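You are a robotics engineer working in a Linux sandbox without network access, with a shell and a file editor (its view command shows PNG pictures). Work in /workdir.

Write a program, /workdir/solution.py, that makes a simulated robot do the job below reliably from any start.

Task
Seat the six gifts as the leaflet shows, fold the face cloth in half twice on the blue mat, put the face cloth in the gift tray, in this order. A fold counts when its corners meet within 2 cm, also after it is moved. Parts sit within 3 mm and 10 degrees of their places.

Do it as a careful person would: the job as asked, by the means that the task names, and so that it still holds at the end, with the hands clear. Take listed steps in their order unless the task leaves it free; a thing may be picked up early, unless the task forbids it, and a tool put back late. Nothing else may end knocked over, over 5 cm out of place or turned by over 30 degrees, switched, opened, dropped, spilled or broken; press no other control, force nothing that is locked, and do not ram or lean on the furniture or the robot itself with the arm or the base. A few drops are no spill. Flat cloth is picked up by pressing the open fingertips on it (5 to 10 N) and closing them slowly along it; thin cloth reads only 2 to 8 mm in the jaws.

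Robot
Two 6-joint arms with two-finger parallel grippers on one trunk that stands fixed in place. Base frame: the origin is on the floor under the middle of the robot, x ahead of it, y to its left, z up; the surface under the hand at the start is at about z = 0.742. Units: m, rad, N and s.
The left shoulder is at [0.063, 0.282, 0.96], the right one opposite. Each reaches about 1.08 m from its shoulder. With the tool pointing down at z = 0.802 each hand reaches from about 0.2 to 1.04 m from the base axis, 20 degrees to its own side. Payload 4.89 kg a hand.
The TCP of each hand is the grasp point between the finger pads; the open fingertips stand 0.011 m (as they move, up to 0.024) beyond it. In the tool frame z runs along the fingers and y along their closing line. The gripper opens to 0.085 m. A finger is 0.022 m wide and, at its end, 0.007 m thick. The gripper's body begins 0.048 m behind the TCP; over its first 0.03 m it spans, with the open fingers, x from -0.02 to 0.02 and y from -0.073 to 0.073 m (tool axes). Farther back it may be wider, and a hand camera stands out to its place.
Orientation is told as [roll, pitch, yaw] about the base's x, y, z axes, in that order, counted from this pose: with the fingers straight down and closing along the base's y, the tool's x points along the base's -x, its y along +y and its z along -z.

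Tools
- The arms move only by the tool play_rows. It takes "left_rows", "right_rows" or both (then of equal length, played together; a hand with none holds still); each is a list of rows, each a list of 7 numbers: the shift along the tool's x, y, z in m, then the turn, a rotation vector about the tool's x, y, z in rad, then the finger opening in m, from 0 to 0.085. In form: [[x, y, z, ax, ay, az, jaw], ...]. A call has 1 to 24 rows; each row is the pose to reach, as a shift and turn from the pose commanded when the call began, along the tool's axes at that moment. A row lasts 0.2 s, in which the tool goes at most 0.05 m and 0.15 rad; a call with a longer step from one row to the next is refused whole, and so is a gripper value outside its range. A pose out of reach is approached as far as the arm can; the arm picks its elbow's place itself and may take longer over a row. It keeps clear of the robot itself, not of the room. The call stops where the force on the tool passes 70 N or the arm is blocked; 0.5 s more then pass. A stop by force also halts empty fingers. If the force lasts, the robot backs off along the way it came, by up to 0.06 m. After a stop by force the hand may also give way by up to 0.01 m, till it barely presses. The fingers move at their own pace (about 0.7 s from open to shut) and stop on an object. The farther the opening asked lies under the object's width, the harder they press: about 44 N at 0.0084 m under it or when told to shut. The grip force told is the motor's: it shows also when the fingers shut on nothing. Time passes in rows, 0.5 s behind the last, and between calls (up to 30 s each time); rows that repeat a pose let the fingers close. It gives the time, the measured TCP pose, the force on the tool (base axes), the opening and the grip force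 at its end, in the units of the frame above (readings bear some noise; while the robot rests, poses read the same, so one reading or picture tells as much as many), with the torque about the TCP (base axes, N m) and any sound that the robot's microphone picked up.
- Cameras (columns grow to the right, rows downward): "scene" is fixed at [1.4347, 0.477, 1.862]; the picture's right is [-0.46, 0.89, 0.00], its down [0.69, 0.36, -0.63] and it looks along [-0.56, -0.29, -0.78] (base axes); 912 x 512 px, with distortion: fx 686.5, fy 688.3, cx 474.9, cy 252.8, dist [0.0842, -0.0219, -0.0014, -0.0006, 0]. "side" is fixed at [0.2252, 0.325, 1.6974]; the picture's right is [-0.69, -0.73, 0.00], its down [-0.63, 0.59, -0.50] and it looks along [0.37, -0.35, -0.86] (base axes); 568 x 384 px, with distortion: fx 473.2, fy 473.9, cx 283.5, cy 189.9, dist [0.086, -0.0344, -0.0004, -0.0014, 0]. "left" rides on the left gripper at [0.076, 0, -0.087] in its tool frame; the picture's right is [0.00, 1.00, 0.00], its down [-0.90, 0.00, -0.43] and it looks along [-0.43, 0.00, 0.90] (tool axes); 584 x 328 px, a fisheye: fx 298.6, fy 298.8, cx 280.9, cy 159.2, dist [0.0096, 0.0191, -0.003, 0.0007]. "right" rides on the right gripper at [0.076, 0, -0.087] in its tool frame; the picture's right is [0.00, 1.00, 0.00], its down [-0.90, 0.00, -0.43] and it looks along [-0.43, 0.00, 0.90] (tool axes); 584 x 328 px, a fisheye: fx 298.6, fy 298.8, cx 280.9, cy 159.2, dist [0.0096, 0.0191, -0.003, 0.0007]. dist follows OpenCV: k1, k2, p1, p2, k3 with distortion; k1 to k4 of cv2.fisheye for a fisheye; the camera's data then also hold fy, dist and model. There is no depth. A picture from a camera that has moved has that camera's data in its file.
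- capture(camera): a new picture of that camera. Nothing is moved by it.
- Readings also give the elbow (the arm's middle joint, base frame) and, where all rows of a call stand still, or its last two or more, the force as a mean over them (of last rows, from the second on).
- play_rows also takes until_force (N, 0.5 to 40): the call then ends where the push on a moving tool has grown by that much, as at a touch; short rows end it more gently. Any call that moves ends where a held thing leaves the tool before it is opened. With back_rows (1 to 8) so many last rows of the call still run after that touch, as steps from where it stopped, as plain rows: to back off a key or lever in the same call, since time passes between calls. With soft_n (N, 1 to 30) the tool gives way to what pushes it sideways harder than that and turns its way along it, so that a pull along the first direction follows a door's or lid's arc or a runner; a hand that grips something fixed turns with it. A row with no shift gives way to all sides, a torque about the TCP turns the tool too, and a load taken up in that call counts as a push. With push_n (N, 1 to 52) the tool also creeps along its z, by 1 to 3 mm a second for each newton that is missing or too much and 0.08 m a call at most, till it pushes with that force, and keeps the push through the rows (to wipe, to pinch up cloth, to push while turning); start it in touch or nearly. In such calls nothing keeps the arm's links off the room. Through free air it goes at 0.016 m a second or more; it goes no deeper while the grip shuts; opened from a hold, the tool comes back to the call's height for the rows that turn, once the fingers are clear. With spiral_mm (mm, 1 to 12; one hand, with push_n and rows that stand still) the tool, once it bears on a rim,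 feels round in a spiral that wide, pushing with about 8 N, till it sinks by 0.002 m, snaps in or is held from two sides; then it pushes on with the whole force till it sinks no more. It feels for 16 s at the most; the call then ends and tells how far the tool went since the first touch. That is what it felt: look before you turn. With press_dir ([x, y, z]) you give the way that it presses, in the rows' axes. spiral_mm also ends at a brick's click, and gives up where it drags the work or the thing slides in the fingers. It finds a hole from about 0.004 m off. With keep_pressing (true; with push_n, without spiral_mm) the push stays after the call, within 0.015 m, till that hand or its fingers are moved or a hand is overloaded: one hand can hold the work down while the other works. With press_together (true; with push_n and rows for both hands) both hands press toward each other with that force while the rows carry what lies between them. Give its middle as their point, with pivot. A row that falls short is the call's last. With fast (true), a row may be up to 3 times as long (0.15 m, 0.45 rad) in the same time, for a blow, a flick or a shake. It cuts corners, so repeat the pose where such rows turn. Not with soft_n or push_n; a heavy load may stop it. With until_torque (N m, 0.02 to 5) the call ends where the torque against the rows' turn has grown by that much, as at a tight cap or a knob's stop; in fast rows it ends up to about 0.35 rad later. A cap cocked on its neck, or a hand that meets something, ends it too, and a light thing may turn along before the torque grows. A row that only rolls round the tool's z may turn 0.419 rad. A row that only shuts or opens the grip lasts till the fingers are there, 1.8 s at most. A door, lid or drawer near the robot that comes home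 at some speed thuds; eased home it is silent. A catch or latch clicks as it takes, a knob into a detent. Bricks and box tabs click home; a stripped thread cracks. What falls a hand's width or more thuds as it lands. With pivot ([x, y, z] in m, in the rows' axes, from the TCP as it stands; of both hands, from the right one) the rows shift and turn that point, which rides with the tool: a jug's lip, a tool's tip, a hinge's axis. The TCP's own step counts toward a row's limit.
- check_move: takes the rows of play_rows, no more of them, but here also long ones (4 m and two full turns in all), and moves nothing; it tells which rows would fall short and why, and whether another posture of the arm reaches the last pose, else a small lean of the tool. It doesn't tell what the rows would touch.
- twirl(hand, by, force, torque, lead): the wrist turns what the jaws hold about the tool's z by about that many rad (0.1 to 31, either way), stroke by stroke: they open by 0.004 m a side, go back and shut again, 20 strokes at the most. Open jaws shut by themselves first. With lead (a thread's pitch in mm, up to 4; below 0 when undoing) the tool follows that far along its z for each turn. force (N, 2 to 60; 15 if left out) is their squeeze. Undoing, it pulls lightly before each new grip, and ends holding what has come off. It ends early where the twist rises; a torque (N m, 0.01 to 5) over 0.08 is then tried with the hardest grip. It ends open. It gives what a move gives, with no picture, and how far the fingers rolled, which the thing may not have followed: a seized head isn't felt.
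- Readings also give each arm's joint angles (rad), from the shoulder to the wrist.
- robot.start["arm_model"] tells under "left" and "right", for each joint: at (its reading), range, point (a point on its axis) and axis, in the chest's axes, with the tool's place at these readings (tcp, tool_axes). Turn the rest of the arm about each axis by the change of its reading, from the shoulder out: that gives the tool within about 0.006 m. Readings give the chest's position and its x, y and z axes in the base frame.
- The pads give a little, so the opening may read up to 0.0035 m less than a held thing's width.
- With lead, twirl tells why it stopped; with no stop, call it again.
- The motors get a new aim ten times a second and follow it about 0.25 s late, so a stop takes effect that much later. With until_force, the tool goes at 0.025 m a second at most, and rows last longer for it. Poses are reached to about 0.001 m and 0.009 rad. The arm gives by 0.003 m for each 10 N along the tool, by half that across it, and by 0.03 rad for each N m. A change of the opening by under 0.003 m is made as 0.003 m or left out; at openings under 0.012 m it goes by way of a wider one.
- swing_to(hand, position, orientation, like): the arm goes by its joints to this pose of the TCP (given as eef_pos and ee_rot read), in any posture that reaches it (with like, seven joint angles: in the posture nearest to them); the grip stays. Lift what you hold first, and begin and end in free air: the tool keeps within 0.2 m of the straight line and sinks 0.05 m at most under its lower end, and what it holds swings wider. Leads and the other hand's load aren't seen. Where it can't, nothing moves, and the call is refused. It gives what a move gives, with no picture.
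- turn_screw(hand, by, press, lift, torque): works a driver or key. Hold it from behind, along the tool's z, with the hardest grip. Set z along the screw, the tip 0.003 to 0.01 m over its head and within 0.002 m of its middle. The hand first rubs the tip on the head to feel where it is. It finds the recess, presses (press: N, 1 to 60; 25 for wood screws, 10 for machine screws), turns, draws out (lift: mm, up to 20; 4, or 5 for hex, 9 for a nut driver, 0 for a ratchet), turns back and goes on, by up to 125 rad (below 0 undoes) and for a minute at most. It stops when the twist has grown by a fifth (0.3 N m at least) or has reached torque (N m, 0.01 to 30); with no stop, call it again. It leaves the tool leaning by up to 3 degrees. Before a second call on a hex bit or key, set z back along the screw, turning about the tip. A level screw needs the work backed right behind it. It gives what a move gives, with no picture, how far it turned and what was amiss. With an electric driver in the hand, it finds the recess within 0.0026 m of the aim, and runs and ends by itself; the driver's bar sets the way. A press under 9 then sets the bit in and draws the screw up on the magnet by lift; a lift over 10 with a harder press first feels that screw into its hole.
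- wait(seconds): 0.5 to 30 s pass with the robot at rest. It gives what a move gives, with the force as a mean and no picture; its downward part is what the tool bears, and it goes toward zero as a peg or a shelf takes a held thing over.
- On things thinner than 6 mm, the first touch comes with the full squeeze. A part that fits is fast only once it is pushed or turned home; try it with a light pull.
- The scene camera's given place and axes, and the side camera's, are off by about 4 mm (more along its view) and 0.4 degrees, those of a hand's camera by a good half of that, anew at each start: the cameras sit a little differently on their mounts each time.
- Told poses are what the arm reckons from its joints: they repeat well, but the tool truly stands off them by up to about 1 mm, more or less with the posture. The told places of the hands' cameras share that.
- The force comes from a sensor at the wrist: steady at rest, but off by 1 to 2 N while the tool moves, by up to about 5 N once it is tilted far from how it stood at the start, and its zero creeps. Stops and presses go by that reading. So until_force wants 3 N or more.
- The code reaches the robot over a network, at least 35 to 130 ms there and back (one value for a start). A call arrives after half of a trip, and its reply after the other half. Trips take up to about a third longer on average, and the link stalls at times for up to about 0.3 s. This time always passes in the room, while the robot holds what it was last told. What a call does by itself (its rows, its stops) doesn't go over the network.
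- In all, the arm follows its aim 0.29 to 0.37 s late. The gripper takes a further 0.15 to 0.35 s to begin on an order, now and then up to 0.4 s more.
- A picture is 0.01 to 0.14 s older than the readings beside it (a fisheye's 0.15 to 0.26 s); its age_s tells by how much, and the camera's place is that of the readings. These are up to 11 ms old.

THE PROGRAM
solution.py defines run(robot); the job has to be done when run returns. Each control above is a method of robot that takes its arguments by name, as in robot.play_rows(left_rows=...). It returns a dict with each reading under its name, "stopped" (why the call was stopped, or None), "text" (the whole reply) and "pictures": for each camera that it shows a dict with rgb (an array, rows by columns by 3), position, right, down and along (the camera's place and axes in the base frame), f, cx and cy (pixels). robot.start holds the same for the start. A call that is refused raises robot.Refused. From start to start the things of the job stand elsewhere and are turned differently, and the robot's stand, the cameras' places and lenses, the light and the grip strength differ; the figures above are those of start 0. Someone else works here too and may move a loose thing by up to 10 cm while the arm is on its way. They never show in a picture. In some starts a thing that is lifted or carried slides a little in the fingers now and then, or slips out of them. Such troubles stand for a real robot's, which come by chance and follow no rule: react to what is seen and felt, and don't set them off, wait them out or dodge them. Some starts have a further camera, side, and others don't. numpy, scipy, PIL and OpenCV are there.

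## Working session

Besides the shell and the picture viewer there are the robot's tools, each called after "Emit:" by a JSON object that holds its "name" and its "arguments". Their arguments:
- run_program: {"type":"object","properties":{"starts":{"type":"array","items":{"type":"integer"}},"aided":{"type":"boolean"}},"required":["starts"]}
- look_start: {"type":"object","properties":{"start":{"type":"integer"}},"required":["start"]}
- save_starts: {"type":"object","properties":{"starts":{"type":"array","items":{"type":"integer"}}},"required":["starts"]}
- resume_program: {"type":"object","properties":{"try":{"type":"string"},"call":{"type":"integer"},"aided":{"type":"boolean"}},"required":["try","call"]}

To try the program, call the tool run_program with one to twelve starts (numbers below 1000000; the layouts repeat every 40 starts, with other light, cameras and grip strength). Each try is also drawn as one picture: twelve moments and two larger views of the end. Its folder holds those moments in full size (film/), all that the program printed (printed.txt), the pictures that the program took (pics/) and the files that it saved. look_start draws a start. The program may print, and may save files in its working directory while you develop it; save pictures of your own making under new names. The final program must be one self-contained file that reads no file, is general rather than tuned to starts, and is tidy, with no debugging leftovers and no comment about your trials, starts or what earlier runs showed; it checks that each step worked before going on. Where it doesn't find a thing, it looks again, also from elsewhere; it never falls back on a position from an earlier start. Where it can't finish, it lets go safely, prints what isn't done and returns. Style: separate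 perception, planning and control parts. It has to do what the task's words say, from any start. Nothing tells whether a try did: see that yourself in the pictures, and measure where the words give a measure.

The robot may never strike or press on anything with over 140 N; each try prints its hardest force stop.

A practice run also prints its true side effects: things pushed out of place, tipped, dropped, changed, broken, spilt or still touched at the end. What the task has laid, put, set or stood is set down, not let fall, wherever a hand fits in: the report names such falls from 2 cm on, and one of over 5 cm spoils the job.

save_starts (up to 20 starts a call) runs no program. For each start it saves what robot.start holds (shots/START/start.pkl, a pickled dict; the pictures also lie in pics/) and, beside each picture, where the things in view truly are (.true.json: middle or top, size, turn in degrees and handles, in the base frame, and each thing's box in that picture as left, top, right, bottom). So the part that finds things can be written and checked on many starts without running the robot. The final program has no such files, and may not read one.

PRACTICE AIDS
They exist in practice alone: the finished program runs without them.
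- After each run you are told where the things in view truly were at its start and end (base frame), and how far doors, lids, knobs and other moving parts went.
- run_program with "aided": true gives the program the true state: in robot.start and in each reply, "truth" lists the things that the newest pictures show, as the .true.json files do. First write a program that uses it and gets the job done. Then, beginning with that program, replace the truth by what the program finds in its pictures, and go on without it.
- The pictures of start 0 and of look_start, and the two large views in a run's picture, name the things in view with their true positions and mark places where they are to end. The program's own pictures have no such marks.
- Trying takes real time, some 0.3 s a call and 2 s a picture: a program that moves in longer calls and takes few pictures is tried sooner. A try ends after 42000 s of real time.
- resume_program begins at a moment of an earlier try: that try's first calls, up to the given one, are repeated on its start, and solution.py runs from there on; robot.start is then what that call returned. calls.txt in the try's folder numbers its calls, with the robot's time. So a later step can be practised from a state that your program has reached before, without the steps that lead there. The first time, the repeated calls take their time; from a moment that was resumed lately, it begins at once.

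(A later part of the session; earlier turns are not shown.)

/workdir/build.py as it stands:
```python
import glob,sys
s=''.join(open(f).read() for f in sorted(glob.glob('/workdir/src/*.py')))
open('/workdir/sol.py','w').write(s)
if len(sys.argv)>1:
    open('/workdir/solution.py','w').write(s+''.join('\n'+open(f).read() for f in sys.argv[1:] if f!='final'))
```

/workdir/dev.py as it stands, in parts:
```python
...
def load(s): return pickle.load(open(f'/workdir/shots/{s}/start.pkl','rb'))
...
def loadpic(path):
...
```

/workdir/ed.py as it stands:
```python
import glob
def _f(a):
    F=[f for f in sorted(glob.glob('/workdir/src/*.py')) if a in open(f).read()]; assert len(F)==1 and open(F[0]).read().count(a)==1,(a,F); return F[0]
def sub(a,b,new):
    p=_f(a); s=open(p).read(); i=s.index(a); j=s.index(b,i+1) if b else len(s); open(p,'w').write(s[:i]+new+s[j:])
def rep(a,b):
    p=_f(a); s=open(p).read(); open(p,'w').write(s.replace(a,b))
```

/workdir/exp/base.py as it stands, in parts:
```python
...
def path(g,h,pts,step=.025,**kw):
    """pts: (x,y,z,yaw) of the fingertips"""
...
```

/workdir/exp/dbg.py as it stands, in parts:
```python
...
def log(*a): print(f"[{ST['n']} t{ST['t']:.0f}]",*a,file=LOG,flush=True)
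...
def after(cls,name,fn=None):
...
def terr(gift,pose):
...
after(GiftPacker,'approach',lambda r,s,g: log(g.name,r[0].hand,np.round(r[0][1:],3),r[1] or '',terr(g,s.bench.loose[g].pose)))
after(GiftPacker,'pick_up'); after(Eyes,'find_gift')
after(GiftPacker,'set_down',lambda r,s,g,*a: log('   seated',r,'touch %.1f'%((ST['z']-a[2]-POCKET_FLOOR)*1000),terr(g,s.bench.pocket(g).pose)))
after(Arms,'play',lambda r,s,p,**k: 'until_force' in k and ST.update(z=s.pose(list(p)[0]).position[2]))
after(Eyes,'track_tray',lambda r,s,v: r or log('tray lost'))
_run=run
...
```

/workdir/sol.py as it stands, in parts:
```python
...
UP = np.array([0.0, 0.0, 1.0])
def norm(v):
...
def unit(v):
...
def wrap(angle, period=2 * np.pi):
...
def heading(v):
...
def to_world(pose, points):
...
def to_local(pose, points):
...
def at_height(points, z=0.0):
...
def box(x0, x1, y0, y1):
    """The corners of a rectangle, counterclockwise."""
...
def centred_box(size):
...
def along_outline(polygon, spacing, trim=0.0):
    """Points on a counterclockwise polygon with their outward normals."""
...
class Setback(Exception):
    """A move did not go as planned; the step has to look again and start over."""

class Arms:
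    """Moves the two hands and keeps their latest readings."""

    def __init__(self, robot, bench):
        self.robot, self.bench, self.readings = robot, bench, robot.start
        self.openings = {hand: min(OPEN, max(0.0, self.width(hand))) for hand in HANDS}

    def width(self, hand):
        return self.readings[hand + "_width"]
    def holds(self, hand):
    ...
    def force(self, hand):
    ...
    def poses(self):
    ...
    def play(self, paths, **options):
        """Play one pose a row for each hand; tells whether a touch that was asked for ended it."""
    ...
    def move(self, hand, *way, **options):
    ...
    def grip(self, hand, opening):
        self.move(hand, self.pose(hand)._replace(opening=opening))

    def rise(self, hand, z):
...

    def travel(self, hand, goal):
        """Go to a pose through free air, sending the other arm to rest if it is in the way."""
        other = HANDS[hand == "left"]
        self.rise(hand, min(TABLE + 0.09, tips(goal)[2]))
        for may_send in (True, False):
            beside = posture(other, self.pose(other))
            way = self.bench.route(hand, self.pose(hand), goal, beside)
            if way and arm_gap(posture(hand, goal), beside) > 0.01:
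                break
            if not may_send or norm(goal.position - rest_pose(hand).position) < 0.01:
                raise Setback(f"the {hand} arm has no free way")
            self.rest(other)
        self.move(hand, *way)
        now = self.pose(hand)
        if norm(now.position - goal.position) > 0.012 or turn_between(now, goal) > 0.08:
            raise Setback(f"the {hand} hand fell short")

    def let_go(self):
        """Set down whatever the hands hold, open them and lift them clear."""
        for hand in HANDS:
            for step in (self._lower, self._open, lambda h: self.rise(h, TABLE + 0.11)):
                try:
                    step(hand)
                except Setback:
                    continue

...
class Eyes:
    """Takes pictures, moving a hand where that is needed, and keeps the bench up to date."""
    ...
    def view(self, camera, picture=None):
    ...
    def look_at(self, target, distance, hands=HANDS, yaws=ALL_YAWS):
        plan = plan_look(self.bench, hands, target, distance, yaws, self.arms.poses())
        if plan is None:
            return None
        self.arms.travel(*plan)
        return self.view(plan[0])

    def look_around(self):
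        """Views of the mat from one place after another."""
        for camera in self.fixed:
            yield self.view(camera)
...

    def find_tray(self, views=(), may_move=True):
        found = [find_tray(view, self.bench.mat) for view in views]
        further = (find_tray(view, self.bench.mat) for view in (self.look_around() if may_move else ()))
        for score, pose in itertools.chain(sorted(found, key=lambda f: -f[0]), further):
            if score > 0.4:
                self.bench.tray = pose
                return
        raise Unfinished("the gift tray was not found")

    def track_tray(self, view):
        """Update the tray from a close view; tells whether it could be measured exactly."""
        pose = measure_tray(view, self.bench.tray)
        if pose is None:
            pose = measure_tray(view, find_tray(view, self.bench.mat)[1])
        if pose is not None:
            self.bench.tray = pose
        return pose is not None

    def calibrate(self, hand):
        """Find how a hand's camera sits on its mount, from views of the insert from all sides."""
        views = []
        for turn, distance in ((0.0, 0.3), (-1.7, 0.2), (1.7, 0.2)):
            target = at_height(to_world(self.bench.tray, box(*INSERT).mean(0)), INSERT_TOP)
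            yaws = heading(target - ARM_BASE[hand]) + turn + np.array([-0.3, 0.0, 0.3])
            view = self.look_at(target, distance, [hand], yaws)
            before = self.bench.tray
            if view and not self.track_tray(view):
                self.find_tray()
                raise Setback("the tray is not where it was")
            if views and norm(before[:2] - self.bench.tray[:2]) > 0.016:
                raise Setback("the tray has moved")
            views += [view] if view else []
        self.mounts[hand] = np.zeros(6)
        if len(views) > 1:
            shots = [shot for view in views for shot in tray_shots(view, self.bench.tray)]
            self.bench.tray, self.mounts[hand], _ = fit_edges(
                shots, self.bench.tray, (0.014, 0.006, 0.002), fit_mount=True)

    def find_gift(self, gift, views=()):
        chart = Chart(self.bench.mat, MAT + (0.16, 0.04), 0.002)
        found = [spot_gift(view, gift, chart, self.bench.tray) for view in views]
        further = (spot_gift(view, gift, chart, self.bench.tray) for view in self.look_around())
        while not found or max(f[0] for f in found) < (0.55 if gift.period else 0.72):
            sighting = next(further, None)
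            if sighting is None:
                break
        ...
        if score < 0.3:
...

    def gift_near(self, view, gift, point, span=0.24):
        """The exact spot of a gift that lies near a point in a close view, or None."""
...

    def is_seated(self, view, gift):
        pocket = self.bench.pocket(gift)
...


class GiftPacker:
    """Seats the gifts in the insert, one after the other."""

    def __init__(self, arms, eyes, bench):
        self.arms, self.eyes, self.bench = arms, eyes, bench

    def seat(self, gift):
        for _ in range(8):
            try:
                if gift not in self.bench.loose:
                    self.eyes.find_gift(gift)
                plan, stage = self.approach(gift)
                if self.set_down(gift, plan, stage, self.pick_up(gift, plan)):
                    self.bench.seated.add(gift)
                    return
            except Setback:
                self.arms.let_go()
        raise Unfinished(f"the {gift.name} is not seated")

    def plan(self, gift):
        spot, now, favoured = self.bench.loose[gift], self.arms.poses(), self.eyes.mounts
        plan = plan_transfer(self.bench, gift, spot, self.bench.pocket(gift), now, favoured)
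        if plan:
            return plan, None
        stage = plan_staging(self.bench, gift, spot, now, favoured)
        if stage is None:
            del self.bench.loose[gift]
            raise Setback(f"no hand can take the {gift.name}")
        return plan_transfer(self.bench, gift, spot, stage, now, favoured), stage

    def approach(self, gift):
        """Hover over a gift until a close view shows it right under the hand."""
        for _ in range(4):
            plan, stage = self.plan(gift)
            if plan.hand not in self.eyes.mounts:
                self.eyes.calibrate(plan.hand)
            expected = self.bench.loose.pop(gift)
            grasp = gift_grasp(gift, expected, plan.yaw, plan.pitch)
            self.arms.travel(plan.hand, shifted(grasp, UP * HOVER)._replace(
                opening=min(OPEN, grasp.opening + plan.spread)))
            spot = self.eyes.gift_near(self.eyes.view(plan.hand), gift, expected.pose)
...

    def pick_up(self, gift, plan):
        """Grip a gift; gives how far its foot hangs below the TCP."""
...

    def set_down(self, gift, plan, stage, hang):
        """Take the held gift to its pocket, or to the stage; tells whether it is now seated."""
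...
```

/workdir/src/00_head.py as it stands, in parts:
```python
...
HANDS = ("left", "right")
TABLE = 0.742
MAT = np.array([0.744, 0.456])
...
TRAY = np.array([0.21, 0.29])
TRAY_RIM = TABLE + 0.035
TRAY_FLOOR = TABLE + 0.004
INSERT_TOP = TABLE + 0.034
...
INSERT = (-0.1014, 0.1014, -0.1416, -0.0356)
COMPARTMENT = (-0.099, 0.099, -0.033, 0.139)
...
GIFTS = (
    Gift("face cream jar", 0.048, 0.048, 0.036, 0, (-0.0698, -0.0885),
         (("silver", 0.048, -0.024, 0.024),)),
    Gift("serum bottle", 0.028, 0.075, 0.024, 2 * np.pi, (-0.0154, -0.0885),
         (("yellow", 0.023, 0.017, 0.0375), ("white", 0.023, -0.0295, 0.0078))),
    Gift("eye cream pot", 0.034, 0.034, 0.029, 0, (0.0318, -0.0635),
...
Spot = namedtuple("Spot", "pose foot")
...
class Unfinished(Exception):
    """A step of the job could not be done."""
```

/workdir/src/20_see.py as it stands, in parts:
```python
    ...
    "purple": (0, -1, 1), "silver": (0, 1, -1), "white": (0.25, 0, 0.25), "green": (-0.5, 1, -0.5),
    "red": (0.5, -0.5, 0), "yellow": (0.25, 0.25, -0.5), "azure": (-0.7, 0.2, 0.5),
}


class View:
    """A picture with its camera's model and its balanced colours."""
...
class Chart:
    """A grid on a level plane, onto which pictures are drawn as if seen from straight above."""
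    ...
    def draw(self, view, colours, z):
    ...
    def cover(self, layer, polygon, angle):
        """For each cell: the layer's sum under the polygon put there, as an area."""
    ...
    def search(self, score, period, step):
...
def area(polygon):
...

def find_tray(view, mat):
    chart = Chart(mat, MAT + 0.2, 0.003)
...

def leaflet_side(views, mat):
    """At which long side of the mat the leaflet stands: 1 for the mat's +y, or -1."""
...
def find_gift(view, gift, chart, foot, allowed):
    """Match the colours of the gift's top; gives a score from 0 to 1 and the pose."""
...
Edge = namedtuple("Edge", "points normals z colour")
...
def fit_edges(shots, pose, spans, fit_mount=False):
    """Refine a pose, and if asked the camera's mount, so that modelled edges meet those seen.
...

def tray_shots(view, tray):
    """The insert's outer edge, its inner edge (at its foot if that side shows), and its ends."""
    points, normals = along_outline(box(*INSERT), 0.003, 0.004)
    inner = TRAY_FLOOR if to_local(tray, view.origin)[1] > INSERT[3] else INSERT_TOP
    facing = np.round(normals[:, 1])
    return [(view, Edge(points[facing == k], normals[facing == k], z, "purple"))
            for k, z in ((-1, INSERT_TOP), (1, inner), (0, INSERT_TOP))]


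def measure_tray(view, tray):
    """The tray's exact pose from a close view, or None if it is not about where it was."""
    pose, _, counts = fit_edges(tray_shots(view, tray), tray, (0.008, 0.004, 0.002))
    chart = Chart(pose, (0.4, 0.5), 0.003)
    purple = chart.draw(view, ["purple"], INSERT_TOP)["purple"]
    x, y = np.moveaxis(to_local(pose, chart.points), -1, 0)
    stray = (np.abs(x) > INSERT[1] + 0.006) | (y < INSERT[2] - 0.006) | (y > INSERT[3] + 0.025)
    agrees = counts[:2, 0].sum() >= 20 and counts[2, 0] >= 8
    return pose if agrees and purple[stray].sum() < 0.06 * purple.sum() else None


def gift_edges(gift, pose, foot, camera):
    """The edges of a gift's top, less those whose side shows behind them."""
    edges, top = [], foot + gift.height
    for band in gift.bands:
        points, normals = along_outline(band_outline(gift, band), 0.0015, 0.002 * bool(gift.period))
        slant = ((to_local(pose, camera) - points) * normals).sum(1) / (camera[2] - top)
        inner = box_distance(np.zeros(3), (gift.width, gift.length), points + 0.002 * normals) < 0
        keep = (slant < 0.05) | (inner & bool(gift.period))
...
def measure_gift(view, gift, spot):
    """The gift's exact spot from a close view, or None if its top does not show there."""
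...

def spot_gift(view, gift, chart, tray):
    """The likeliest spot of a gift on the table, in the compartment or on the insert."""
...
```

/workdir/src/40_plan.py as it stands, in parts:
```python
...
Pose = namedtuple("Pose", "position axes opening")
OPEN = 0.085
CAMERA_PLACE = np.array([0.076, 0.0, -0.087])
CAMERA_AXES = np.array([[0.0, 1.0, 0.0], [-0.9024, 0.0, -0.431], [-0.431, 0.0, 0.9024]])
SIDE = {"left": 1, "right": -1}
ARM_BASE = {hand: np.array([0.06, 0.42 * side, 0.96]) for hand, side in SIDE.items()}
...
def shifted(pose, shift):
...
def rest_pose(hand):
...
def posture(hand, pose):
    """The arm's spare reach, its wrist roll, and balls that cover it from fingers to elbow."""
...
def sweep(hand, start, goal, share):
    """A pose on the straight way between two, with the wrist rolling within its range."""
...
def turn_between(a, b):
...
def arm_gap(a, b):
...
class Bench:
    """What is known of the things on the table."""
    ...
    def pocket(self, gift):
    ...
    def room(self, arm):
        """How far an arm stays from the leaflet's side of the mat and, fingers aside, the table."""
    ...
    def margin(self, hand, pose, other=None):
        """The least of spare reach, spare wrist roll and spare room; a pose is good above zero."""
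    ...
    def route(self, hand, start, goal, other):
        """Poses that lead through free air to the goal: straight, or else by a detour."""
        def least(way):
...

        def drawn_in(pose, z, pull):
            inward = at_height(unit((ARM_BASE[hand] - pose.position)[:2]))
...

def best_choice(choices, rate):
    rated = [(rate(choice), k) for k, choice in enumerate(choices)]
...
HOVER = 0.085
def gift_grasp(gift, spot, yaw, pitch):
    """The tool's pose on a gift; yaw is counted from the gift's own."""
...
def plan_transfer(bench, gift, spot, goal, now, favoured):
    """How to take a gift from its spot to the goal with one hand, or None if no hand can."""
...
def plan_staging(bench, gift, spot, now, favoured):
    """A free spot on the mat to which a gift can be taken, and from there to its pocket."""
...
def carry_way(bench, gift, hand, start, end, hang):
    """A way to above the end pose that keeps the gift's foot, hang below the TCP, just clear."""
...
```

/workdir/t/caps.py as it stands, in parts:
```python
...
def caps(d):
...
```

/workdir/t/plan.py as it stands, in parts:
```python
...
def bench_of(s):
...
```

```bash
cd /workdir && python - <<'E'
from ed import *
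rep('''    "red": (0.5, -0.5, 0), "yellow": (0.25, 0.25, -0.5), "azure": (-0.7, 0.2, 0.5),
''','''    "red": (0.5, -0.5, 0), "yellow": (0.25, 0.25, -0.5), "azure": (-0.7, 0.2, 0.5),
    "cream": (0.55, 0, -0.5),
''')
sub('def find_tray(view, mat):','def leaflet_side','''def find_tray(view, mat, earlier=None):
    """A score from 0 to 1 and the tray's rough pose, turned about as it was earlier."""
    chart = Chart(mat, MAT + 0.2, 0.003)
    layer = chart.draw(view, ("purple", "cream", "mat"), INSERT_TOP)
    insert, compartment = box(*INSERT), box(*COMPARTMENT)

    def score(angle):
        if earlier is not None and np.cos(angle - earlier[2]) < 0:
            return np.zeros_like(layer["mat"])
        purple = chart.cover(layer["purple"] - layer["mat"], insert, angle) / area(insert)
        cream = chart.cover(layer["cream"] - layer["mat"], compartment, angle) / area(compartment)
        return purple * (0.75 + 0.25 * cream)

    return chart.search(score, 2 * np.pi, 0.1)


''')
sub('def tray_shots','def gift_edges','''def tray_shots(view, tray):
    """The outlines of insert and tray; where a side faces the camera, its foot is the outline."""
    camera, shots = to_local(tray, view.origin), []
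    for outline, colour, top, feet in (
            (box(*INSERT), "purple", INSERT_TOP, (INSERT_TOP, INSERT_TOP, TRAY_FLOOR, INSERT_TOP)),
            (centred_box(TRAY), "cream", TRAY_RIM, (TABLE,) * 4)):
        points, normals = along_outline(outline, 0.004, 0.004)
        for outward, foot in zip(((0, -1), (1, 0), (0, 1), (-1, 0)), feet):
            side = normals @ outward > 0.5
            facing = (camera - points[side][0]) @ outward > 0
            shots.append((view, Edge(points[side], normals[side], foot if facing else top, colour)))
    return shots


def measure_tray(view, tray):
    """The tray's exact pose from a close view, or None if it is not about where it was."""
    pose, _, counts = fit_edges(tray_shots(view, tray), tray, (0.008, 0.004, 0.002))
    chart = Chart(pose, (0.4, 0.5), 0.003)
    purple = chart.draw(view, ["purple"], INSERT_TOP)["purple"]
    x, y = np.moveaxis(to_local(pose, chart.points), -1, 0)
    stray = (np.abs(x) > INSERT[1] + 0.006) | (y < INSERT[2] - 0.006) | (y > INSERT[3] + 0.025)
    agrees = all(agreeing >= max(10, 0.35 * in_view)
                 for agreeing, in_view in (counts[::2].sum(0), counts[1::2].sum(0)))
    return pose if agrees and purple[stray].sum() < 0.1 * purple.sum() else None


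''')
E
python build.py; cat > t/tray.py <<'E'
import sys,glob
sys.path.insert(0,'/workdir'); sys.path.insert(0,'/workdir/t')
from caps import *; from sol import *
rng=np.random.default_rng(0)
for d in sorted(glob.glob('runs/%s*'%sys.argv[1])):
    C,F=caps(d); E=[];bad=[];R=[]
    for c,f in list(zip(C,F))[:45]:
        T=[t for t in c['truth'] if t['name']=='gift tray' and 'centre' in t]
        if c['who'][-2]=='set_down' and c['width'] and T:
            v=View(loadpic(f),None,c['mount'],c['width']); tr=np.array([*T[0]['centre'][:2],np.radians(T[0]['yaw'])])
            g=tr+rng.normal(size=3)*[.002,.002,.01]
            p=measure_tray(v,g)
            cn=fit_edges(tray_shots(v,g),g,(0.008,0.004,0.002))[2]
            if p is None: bad.append((f[-13:-4],cn[::2].sum(0),cn[1::2].sum(0)))
            else: E.append((to_world(p,(0,-.09))-to_world(tr,(0,-.09)))*1000); R.append(cn)
    if E: print(d[5:],len(E),'mean',np.mean(E,0).round(1),'sd',np.std(E,0).round(1),'agree',(np.sum(R,0)[:,0]/np.maximum(1,np.sum(R,0)[:,1])).round(1),bad[:3])
E
python t/tray.py 021
```

```text
021_start41 2 mean [0.  0.9] sd [0. 0.] agree [1.  0.  0.9 0.9 1.  0.  1.  0.9] []
021_start42 11 mean [ 0.5 -0.2] sd [0.1 0.1] agree [1.  0.  1.  0.  1.  0.  0.  0.7] []
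021_start45 12 mean [-0.7 -0.1] sd [0.2 0.4] agree [1.  1.  0.8 0.6 1.  1.  0.9 0.8] []
021_start48 11 mean [-1.7 -0.5] sd [2.  0.4] agree [1.  0.  1.  0.  0.7 0.  0.  0.7] []
021_start50 14 mean [-0.7 -0.8] sd [0.4 0.4] agree [0.9 0.9 1.  0.6 0.9 1.  1.  0.8] []
021_start53 12 mean [ 0.4 -0.1] sd [0.4 0.4] agree [1.  1.  0.8 0.6 1.  1.  1.  0.8] []
021_start56 12 mean [-0.2  0.4] sd [0.2 0.2] agree [1.  1.  0.8 0.6 0.9 0.9 0.5 0.8] []
021_start58 12 mean [ 0.6 -0.6] sd [0.2 0.4] agree [0.9 0.6 0.9 0.8 0.9 0.6 0.4 0.9] [('053_right', array([62, 85]), array([ 8, 69]))]
021_start63 11 mean [-0.3 -0.9] sd [0.2 0.4] agree [1.  0.  1.  0.  1.  0.  0.9 0.7] []
021_start70 12 mean [-0.2  0.5] sd [0.3 0.4] agree [0.9 1.  1.  0.6 1.  0.9 0.1 0.7] []
021_start71 12 mean [-0.6 -0.5] sd [0.2 0.1] agree [1.  0.  1.  0.  1.  0.  1.  0.7] []
```

```bash
cd /workdir && sed -i 's/    if E: print/    if len(sys.argv)>2: print(np.round(E,1).tolist(),[r[1::2].sum(0).tolist() for r in R])\n    if E: print/' t/tray.py && python t/tray.py 021_start48 v; python t/caps.py runs/021_start48 4 22 | cut -c1-120 | grep -v "scene\|side"
```

```text
[[0.0, -0.6], [-0.3, -0.5], [-0.2, -0.5], [-0.2, -0.5], [-0.8, -0.8], [-0.8, -0.9], [-4.4, -0.8], [-0.9, -1.1], [-4.7, 0.2], [-1.2, 0.0], [-5.0, -0.2]] [[39, 65], [38, 66], [38, 66], [37, 65], [38, 66], [38, 66], [28, 66], [38, 66], [31, 67], [38, 66], [34, 67]]
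021_start48 11 mean [-1.7 -0.5] sd [1.9 0.4] agree [1.  0.  1.  0.  0.7 0.  0.  0.7] []
110 110
12 015_left.png approach [0.4047 0.0213 3.1319] [([0.404, 0.022, 0.759], 179.0)]
20 024_left.png approach [0.4047 0.0213 3.1319] [([0.404, 0.022, 0.759], 179.0)]
22 026_left.png approach [0.4047 0.0213 3.1319] [([0.404, 0.022, 0.759], 179.0)]
27 033_left.png set_down [0.4047 0.0213 3.1319] [([0.404, 0.022, 0.759], 179.0)]
31 037_left.png set_down [0.4025 0.0193 3.12  ] [([0.404, 0.022, 0.759], 179.0)]
35 041_left.png set_down [0.4025 0.0193 3.12  ] [([0.404, 0.022, 0.759], 179.0)]
39 045_left.png set_down [0.4025 0.0193 3.12  ] [([0.404, 0.022, 0.759], 179.0)]
48 055_left.png approach [0.4025 0.0193 3.12  ] [([0.404, 0.022, 0.759], 179.0)]
```

```bash
cd /workdir && python - <<'E'
from ed import *
rep('"cream": (0.55, 0, -0.5)','"cream": (0.6, 0, -0.25)')
E
python build.py; python t/tray.py 02; cat runs/021_start65/log.txt | uniq | cut -c1-150 | head -8; cat t/plan.py | head -20
```

```text
[10 t47] mount left [ 1.3 -1.2  0.6 -2.5 -0.1 -0.4] tray [ 0.5442 -0.135   6.1151] [[0.544, -0.135, 0.759]]
[10 t47] approach !! the right arm has no free way
[13 t50] approach !! the right arm has no free way
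[16 t53] approach !! the right arm has no free way
[19 t56] approach !! the right arm has no free way
[22 t59] approach !! the right arm has no free way
[25 t62] approach !! the right arm has no free way
[28 t65] approach !! the right arm has no free way
import sys,time; sys.path.insert(0,'/workdir')
from dev import *
from sol import *
def bench_of(s):
    T=truth(s); b=Bench(); m=get(T,'blue mat')[0]; tr=[t for t in get(T,'gift tray') if 'centre' in t][0]
    b.mat=np.array([*m['top'][:2],np.radians(m['yaw'])]); b.tray=np.array([*tr['centre'][:2],np.radians(tr['yaw'])])
    if to_local(b.mat,b.tray)[0]>0: b.mat[2]=wrap(b.mat[2]+np.pi)
    b.leaflet_sides=(-1,); S=get(T,'guest soap')
    for g in GIFTS:
        t=S.pop() if 'soap' in g.name else get(T,g.name)[0]; b.loose[g]=Spot(np.array([*t['centre'][:2],np.radians(t['yaw'])]),TABLE)
    return b
if __name__=='__main__':
  now={h:rest_pose(h) for h in HANDS}
  for s in range(40):
    b=bench_of(s); fav=set(); o=''; t0=time.time()
    for g in GIFTS:
        p=plan_transfer(b,g,b.loose[g],b.pocket(g),now,fav)
        if p: fav.add(p.hand); o+=f' {p.hand[0]}{p.pitch or ""}'
        else: o+=' STAGE' if plan_staging(b,g,b.loose[g],now,fav) else ' FAIL'
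        del b.loose[g]; b.seated.add(g)Traceback (most recent call last):
  File "/workdir/t/tray.py", line 6, in <module>
    C,F=caps(d); E=[];bad=[];R=[]
        ~~~~^^^
  File "/workdir/t/caps.py", line 6, in caps
    out=[]; f=open(d+'/caps.pkl','rb')
              ~~~~^^^^^^^^^^^^^^^^^^^^
FileNotFoundError: [Errno 2] No such file or directory: 'runs/020_start13/caps.pkl'
```

```bash
cd /workdir && python t/tray.py 021 | cut -c1-70; cat > t/r65.py <<'E'
import sys,glob,json
sys.path.insert(0,'/workdir'); sys.path.insert(0,'/workdir/t')
from caps import *; from sol import *; from plan import bench_of
def pose_of(f):
    p=json.load(open(f[:-4]+'.json')); A=np.array([p[k] for k in ('right','down','along')]); tool=A.T@CAMERA_AXES; return Pose(np.array(p['position'])-tool@CAMERA_PLACE,tool,OPEN)
if __name__=='__main__':
    C,F=caps('runs/021_start65'); print([f[-14:] for f in F[:8]])
    b=bench_of(25); print(b.mat,C[2]['mat'])
    L=pose_of([f for f in F if 'left' in f][3]); R=pose_of('runs/021_start65/pics/000_right.png'); print(L.position,R.position)
    o=posture('left',L); print(b.margin('right',R,o),arm_gap(posture('right',R),o),b.margin('right',rest_pose('right'),o))
    for p in sweep('right',R,rest_pose('right'),np.linspace(0,1,6)):
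        a=posture('right',p); print(a.slack,b.room(a),arm_gap(a,o))
E
python t/r65.py
```

```text
021_start41 2 mean [0.  0.9] sd [0. 0.] agree [1.  0.  0.9 0.9 1.  0. 
021_start42 11 mean [ 0.5 -0.2] sd [0.2 0.1] agree [1.  0.  1.  0.  1.
021_start45 12 mean [-0.6 -0.1] sd [0.1 0.4] agree [1.  1.  0.8 0.6 1.
021_start48 11 mean [-0.9 -0.5] sd [0.4 0.4] agree [1.  0.  1.  0.  1.
021_start50 14 mean [-0.7 -0.8] sd [0.4 0.4] agree [0.9 0.9 1.  0.6 0.
021_start53 12 mean [ 0.5 -0.1] sd [0.4 0.4] agree [1.  1.  0.8 0.6 1.
021_start56 12 mean [-0.1  1.3] sd [0.5 2.6] agree [1.  0.9 0.8 0.6 1.
021_start58 13 mean [ 0.7 -0.7] sd [0.2 0.5] agree [0.9 0.5 0.9 0.8 0.
021_start63 11 mean [-0.3 -0.9] sd [0.2 0.4] agree [1.  0.  1.  0.  1.
021_start70 12 mean [-0.2  0.5] sd [0.3 0.4] agree [1.  1.  1.  0.6 1.
021_start71 12 mean [-0.6 -0.5] sd [0.2 0.1] agree [1.  0.  1.  0.  1.
['/005_right.png', 's/008_left.png', 's/010_left.png', 's/014_left.png', '/017_scene.png', '/020_scene.png', '/023_scene.png', '/026_scene.png']
[ 0.783  -0.187  -0.1047] [ 0.805 -0.185  3.04 ]Traceback (most recent call last):
  File "/workdir/t/r65.py", line 9, in <module>
    L=pose_of([f for f in F if 'left' in f][3]); R=pose_of('runs/021_start65/pics/000_right.png'); print(L.position,R.position)
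              ~~~~~~~~~~~~~~~~~~~~~~~~~~~~~^^^
IndexError: list index out of range
```

```bash
cd /workdir && sed -i "s/if 'left' in f\]\[3\]/if 'left' in f][2]/; s#pics/000_right.png#pics/005_right.png#" t/r65.py && python t/r65.py | tail -9; sed -i 's/\[r\[1::2\].sum(0).tolist() for r in R\]/R[np.argmax(norm(np.array(E)))].T/' t/tray.py; python - <<'E'
import sys,glob
sys.path.insert(0,'/workdir'); sys.path.insert(0,'/workdir/t')
from caps import *; from sol import *
rng=np.random.default_rng(1)
for d in ['runs/021_start56','runs/021_start70']:
  C,F=caps(d)
  for c,f in list(zip(C,F))[:45]:
    T=[t for t in c['truth'] if t['name']=='gift tray' and 'centre' in t]
    if c['who'][-2]=='set_down' and c['width'] and T:
        v=View(loadpic(f),None,c['mount'],c['width']); tr=np.array([*T[0]['centre'][:2],np.radians(T[0]['yaw'])])
        for k in range(6):
            g=tr+rng.normal(size=3)*[.003,.003,.01]; p=measure_tray(v,g)
            if p is None or norm(p[:2]-tr[:2])>.003: print(f[-20:],((g-tr)*1000).round(1),p is not None and ((p-tr)*1000).round(1),fit_edges(tray_shots(v,g),g,(0.008,0.004,0.002))[2].T.tolist())
E
```

```text
[ 0.783  -0.187  -0.1047] [ 0.805 -0.185  3.04 ]
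[ 0.5313 -0.2203  0.8696] [ 0.7331 -0.1854  1.085 ]
0.026124497821818648 0.04612449782181865 0.14584241000663783
0.07633643391595446 0.2549389038107725 0.04612247752407291
0.1338052490649817 0.266165967590082 0.030351562222152968
0.18470801898763944 0.2303148316225019 -0.018532316491723433
0.22741430309331656 0.20075495837989693 0.016790364203029033
0.26013424285453723 0.18408645091967527 0.0894789781666881
0.2811439951922492 0.18374976944863325 0.16584241000663782
6/pics/094_right.png [2.  5.9 2.1] [1.  8.2 0.3] [[49, 0, 49, 0, 49, 70, 38, 1], [49, 24, 49, 24, 50, 70, 38, 49]]
6/pics/094_right.png [-5.   2.5 -5.7] [1.  8.2 0.4] [[49, 0, 49, 0, 49, 70, 38, 1], [49, 24, 49, 24, 50, 70, 38, 49]]
6/pics/103_right.png [  8.6   2.6 -11.4] [8.4 0.2 2.6] [[0, 8, 11, 9, 50, 22, 0, 22], [49, 8, 24, 24, 50, 22, 0, 35]]
```

```bash
cd /workdir && python - <<'E'
from ed import *
sub('def tray_shots','def measure_tray','''def tray_shots(view, tray):
    """The insert's outline (its inner side's foot, if that shows) and the tray's far rims."""
    camera, shots = to_local(tray, view.origin), []
    for outline, colour, top in ((box(*INSERT), "purple", INSERT_TOP),
                                 (centred_box(TRAY), "cream", TRAY_RIM)):
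        points, normals = along_outline(outline, 0.004, 0.004)
        facing = ((camera - points) * normals).sum(1) > 0
        for outward in ((0, -1), (1, 0), (0, 1), (-1, 0)):
            side = (normals @ outward > 0.5) & ~(facing & (colour == "cream"))
            z = TRAY_FLOOR if outward == (0, 1) and facing[side].any() else top
            shots.append((view, Edge(points[side], normals[side], z, colour)))
    return [(view, edge) for view, edge in shots if len(edge.points)]


''')
rep('''    pose, _, counts = fit_edges(tray_shots(view, tray), tray, (0.008, 0.004, 0.002))
''','''    shots = tray_shots(view, tray)
    pose, _, counts = fit_edges(shots, tray, (0.008, 0.004, 0.002))
    ends = np.array([abs(edge.normals[0, 0]) > 0.5 for _, edge in shots])
''')
rep('(counts[::2].sum(0), counts[1::2].sum(0))','(counts[ends].sum(0), counts[~ends].sum(0))')
rep('''def spot_gift(view''','''def sits_in(views, gift, pocket):
    """Whether a gift is down in its pocket; views from two sides also tell its height."""
    chart = Chart(pocket.pose, (0.13, 0.13), 0.001)
    rows, offsets = [(0, 0, 0.05)], [0.0]
    for view in views:
        score, pose = find_gift(view, gift, chart, pocket.foot,
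                                norm(chart.points - pocket.pose[:2]) < 0.015)
        spot = measure_gift(view, gift, Spot(pose, pocket.foot)) if score > 0.3 else None
        if spot is None:
            continue
        if gift.period and abs(wrap(spot.pose[2] - pocket.pose[2], gift.period)) > np.radians(8):
            return False
        ray = at_height(spot.pose, pocket.foot + gift.height) - view.origin
        rows += [(1, 0, -ray[0] / ray[2]), (0, 1, -ray[1] / ray[2])]
        offsets += list(spot.pose[:2] - pocket.pose[:2])
    miss = np.linalg.lstsq(np.array(rows), np.array(offsets), rcond=None)[0]
    return len(rows) > 1 and norm(miss[:2]) < 0.0027 and miss[2] < 0.004


def spot_gift(view''')
sub('        def drawn_in(pose, z, pull):','def best_choice','''        def drawn_in(pose, z, pull, aside):
            shift = pull * unit((ARM_BASE[hand] - pose.position)[:2]) + (0, aside * SIDE[hand])
            position = at_height(pose.position[:2] + shift, max(z, pose.position[2]))
            return Pose(position, pose.axes, goal.opening)

        needed = min(0.0, self.margin(hand, start, other), self.margin(hand, goal, other)) - 0.002
        ways = [[goal]]
        for aside, z, pull in itertools.product((0.0, 0.2), (0.95, 1.08, 1.15), (0.0, 0.08, 0.16)):
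            first, last = (drawn_in(pose, z, pull, aside) for pose in (start, goal))
            ways += [[first, goal], [last, goal], [first, last, goal]]
        return next((way for way in ways if least(way) > needed), None)


''')
sub('    def travel(self, hand, goal):','    def let_go','''    def travel(self, hand, goal):
        """Go to a pose through free air, sending the other arm to rest if it is in the way."""
        other = HANDS[hand == "left"]
        if not self._try_route(hand, goal):
            for resting in (other, hand, other):
                if self._try_route(resting, rest_pose(resting)) and self._try_route(hand, goal):
                    break
            else:
                raise Setback(f"the {hand} arm has no free way")
        now = self.pose(hand)
        if norm(now.position - goal.position) > 0.012 or turn_between(now, goal) > 0.08:
            raise Setback(f"the {hand} hand fell short")

    def _try_route(self, hand, goal):
        other = HANDS[hand == "left"]
        beside = posture(other, self.pose(other))
        way = (arm_gap(posture(hand, goal), beside) > 0.01
               and self.bench.route(hand, self.pose(hand), goal, beside))
        if way:
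            self.move(hand, *way)
        return bool(way)

''')
rep('''        self.move(hand, self.pose(hand)._replace(opening=opening))
''','''        """Open or shut the fingers and wait until they are there or hold something."""
        for _ in range(3):
            self.play({hand: [self.pose(hand)._replace(opening=opening)] * 3})
            if abs(self.width(hand) - opening) < 0.002 or (opening < self.width(hand) and self.holds(hand)):
                return
''')
rep('''        if plan is None:
            return None
        self.arms.travel(*plan)
        return self.view(plan[0])
''','''        if plan is None:
            return None
        try:
            self.arms.travel(*plan)
        except Setback:
            return None
        return self.view(plan[0])
''')
sub('    def find_tray(self, views=()','    def calibrate','''    def find_tray(self, views=(), may_move=True):
        mat, earlier = self.bench.mat, self.bench.tray if self.mounts else None
        found = [find_tray(view, mat, earlier) for view in views]
        further = (find_tray(view, mat, earlier) for view in (self.look_around() if may_move else ()))
        for score, pose in itertools.chain(sorted(found, key=lambda f: -f[0]), further):
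            if score > 0.4:
                self.bench.tray = pose
                return
        raise Setback("the gift tray was not found")

    def track_tray(self, view):
        """Update the tray from a close view; tells whether it could be measured exactly."""
        bench = self.bench
        pose = measure_tray(view, bench.tray)
        if pose is None:
            pose = measure_tray(view, find_tray(view, bench.mat, bench.tray if self.mounts else None)[1])
        if pose is not None:
            bench.tray = pose
        return pose is not None

    def view_insert(self, hands, turn, distance):
        """A view of the insert from one side, in which the tray has been measured."""
        target = at_height(to_world(self.bench.tray, box(*INSERT).mean(0)), INSERT_TOP)
        yaws = heading(target - ARM_BASE[hands[0]]) + turn + np.array([-0.3, 0.0, 0.3])
        view = self.look_at(target, distance, hands, yaws)
        if view and not self.track_tray(view):
            self.find_tray()
            raise Setback("the tray is not where it was")
        return view

    def views_of_insert(self, hand, sides):
        views = []
        for turn, distance in sides:
            before = self.bench.tray
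            view = self.view_insert([hand], turn, distance)
            if views and norm(before[:2] - self.bench.tray[:2]) > (0.004 if hand in self.mounts else 0.016):
                raise Setback("the tray has moved")
            views += [view] if view else []
        return views

''')
sub('    def calibrate','    def find_gift(self','''    def calibrate(self, hand):
        """Find how a hand's camera sits on its mount, from views of the insert from all sides."""
        views = self.views_of_insert(hand, ((0.0, 0.3), (-1.7, 0.2), (1.7, 0.2)))
        self.mounts[hand] = np.zeros(6)
        if len(views) > 1:
            shots = [shot for view in views for shot in tray_shots(view, self.bench.tray)]
            self.bench.tray, self.mounts[hand], _ = fit_edges(
                shots, self.bench.tray, (0.014, 0.006, 0.002), fit_mount=True)

    def check_gifts(self):
        """Look at the insert from two sides and keep as seated only the gifts that show so."""
        hand = min(self.mounts or HANDS, key=lambda h: norm(ARM_BASE[h][:2] - self.bench.tray[:2]))
        views = self.views_of_insert(hand, ((-1.2, 0.2), (1.2, 0.2)))
        views += self.views_of_insert(hand, ((0.0, 0.2),)) if len(views) < 2 else []
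        self.bench.seated = {gift for gift in GIFTS if sits_in(views, gift, self.bench.pocket(gift))}
        for gift in self.bench.seated:
            self.bench.loose.pop(gift, None)

''')
sub('    def is_seated','class GiftPacker','\n')
sub('class GiftPacker','    def approach','''class GiftPacker:
    """Seats the gifts in the insert, one after the other."""

    def __init__(self, arms, eyes, bench):
        self.arms, self.eyes, self.bench = arms, eyes, bench

    def seat_all(self):
        for _ in range(3):
            for gift in GIFTS:
                if gift not in self.bench.seated:
                    persist(self.arms, lambda: self.seat(gift), 7, f"the {gift.name} is not seated")
            persist(self.arms, self.eyes.check_gifts, 3, "the gifts could not be checked")
            if len(self.bench.seated) == len(GIFTS):
                return
        raise Unfinished("not seated: " + ", ".join(g.name for g in GIFTS if g not in self.bench.seated))

    def seat(self, gift):
        if gift not in self.bench.loose:
            self.eyes.find_gift(gift)
        for _ in range(3):
            plan, stage = self.approach(gift)
            origin = self.bench.loose[gift]
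            hang = self.pick_up(gift, plan)
            if stage is None:
                return self.insert(gift, plan, hang, origin)
            self.put_aside(gift, plan, hang, stage)
        raise Setback(f"the {gift.name} cannot be brought to its pocket")

    def plan(self, gift):
        """A transfer to the pocket, or else to a stage; one askew on the tray goes by a stage."""
        bench, now, favoured = self.bench, self.arms.poses(), self.eyes.mounts
        spot = bench.loose[gift]
        plan = plan_transfer(bench, gift, spot, bench.pocket(gift), now, favoured)
        if plan and spot.foot <= TRAY_FLOOR:
            return plan, None
        stage = plan_staging(bench, gift, spot, now, favoured)
        if stage is None:
            del bench.loose[gift]
            raise Setback(f"no hand can take the {gift.name}")
        return plan_transfer(bench, gift, spot, stage, now, favoured), stage

''')
sub('    def set_down',None,'''    def held_at(self, gift, plan, hang, goal):
        """The hand's pose that has the held gift standing at a spot."""
        end = gift_grasp(gift, goal, plan.yaw + plan.turn, plan.pitch)
        return Pose(at_height(end.position, goal.foot + hang), end.axes, self.arms.openings[plan.hand])

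    def carry(self, gift, plan, hang, goal):
        arms, hand, end = self.arms, plan.hand, self.held_at(gift, plan, hang, goal)
        if self.bench.margin(hand, end) < -0.005:
            raise Setback("the place is out of this hand's reach")
        way = carry_way(self.bench, gift, hand, arms.pose(hand), end, hang)
        arms.clear_way(hand, way)
        arms.move(hand, *way)

    def lower(self, hand, end):
        """Go down until the held gift touches; gives how far above the end pose that was."""
        arms = self.arms
        above = shifted(end, UP * (arms.pose(hand).position[2] - end.position[2]))
        arms.move(hand, above, shifted(end, UP * min(0.02, above.position[2] - end.position[2])), step=0.012)
        arms.move(hand, shifted(end, -UP * 0.01), step=0.002, until_force=5)
        return arms.pose(hand).position[2] - end.position[2]

    def release(self, hand):
        self.arms.grip(hand, self.arms.width(hand) + 0.007)
        self.arms.move(hand, shifted(self.arms.pose(hand), UP * HOVER))

    def put_aside(self, gift, plan, hang, spot):
        self.carry(gift, plan, hang, spot)
        self.lower(plan.hand, self.held_at(gift, plan, hang, spot))
        self.release(plan.hand)
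        self.bench.loose[gift] = spot

    def insert(self, gift, plan, hang, origin):
        """Set the held gift into its pocket, and see that it sits there."""
        arms, hand = self.arms, plan.hand
        try:
            self.hover(gift, plan, hang)
        except Setback:
            if arms.holds(hand):
                self.put_aside(gift, plan._replace(turn=0.0), hang, origin)
                self.eyes.find_tray()
            raise
        if self.lower(hand, self.held_at(gift, plan, hang, self.bench.pocket(gift))) > 0.0065:
            arms.play({hand: [arms.pose(hand)] * 3}, push_n=7, spiral_mm=4)
        self.release(hand)
        arms.grip(hand, OPEN)
        view = self.eyes.view(hand)
        self.eyes.track_tray(view)
        if not sits_in([view], gift, self.bench.pocket(gift)):
            spot = self.eyes.gift_near(view, gift, self.bench.pocket(gift).pose)
            self.bench.loose.update({gift: spot} if spot else {})
            raise Setback(f"the {gift.name} did not go into its pocket")
        self.bench.seated.add(gift)

    def hover(self, gift, plan, hang):
        """Carry the gift on until a close view shows its pocket right under it."""
        for _ in range(4):
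            aim = self.bench.pocket(gift)
            self.carry(gift, plan, hang, aim)
            if not self.eyes.track_tray(self.eyes.view(plan.hand)):
                self.eyes.find_tray([self.eyes.view(camera) for camera in self.eyes.fixed], False)
            elif norm(self.bench.pocket(gift).pose[:2] - aim.pose[:2]) < 0.008:
                return
        raise Setback("the pocket could not be measured")


''')
rep('''class Arms:''','''def persist(arms, step, tries, failure):
    """Do a step, letting go and starting it over after each setback."""
    last = None
    for _ in range(tries):
        try:
            return step()
        except Setback as setback:
            last = setback
            arms.let_go()
    raise Unfinished(f"{failure} ({last})")


class Arms:''')
rep('''    def _try_route''','''    def clear_way(self, hand, way):
        """Send the other arm to rest if it stands near these poses."""
        other = HANDS[hand == "left"]
        beside = posture(other, self.pose(other))
        if min(arm_gap(posture(hand, pose), beside) for pose in way) < 0.03:
            if not self._try_route(other, rest_pose(other)):
                raise Setback(f"the {other} arm is in the way")

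    def _try_route''')
E
cat > src/90_run.py <<'E'
def run(robot):
    bench = Bench()
    arms = Arms(robot, bench)
    eyes = Eyes(robot, arms, bench)
    try:
        views = persist(arms, eyes.survey, 2, "the bench could not be surveyed")
        chart = Chart(bench.mat, MAT, 0.01)
        pink = ndimage.binary_opening(chart.draw(views[0], ["pink"], TABLE + 0.015)["pink"] > 0.5, iterations=2)
        bench.cloth = chart.points[pink]
        for gift in GIFTS:
            eyes.find_gift(gift, views)
        GiftPacker(arms, eyes, bench).seat_all()
    except (Unfinished, Setback) as trouble:
        arms.let_go()
        print("Not done:", trouble)
E
python - <<'E'
s=open('/workdir/exp/dbg.py').read()
i=s.index("after(GiftPacker,'pick_up')"); j=s.index("after(Eyes,'track_tray'")
s=s[:i]+'''after(GiftPacker,'seat',lambda r,s,g: log('   seated',terr(g,s.bench.pocket(g).pose))); after(Eyes,'find_gift'); after(Arms,'travel')
after(GiftPacker,'lower',lambda r,s,h,e: log('   touch %.1f'%(r*1000),s.arms.force(h)))
after(Eyes,'check_gifts',lambda r,s: log('CHECK',len(s.bench.seated),[terr(g,s.bench.pocket(g).pose) for g in GIFTS if g not in s.bench.seated or 'foot 0.766 tilt 0' not in terr(g,s.bench.pocket(g).pose)]))
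after(Arms,'play',lambda r,s,p,**k: 'spiral_mm' in k and log('   spiral',[l[:200] for l in s.readings['text'].split('\\n') if ':' not in l[:22] or 'spiral' in l][:2],((s.pose(list(p)[0]).position-list(p.values())[0][0].position)*1000).round(1)))
'''+s[j:]
open('/workdir/exp/dbg.py','w').write(s)
E
python build.py exp/dbg.py && python -c "import solution"; rm -f log.txt
```

```text
(no output)
```

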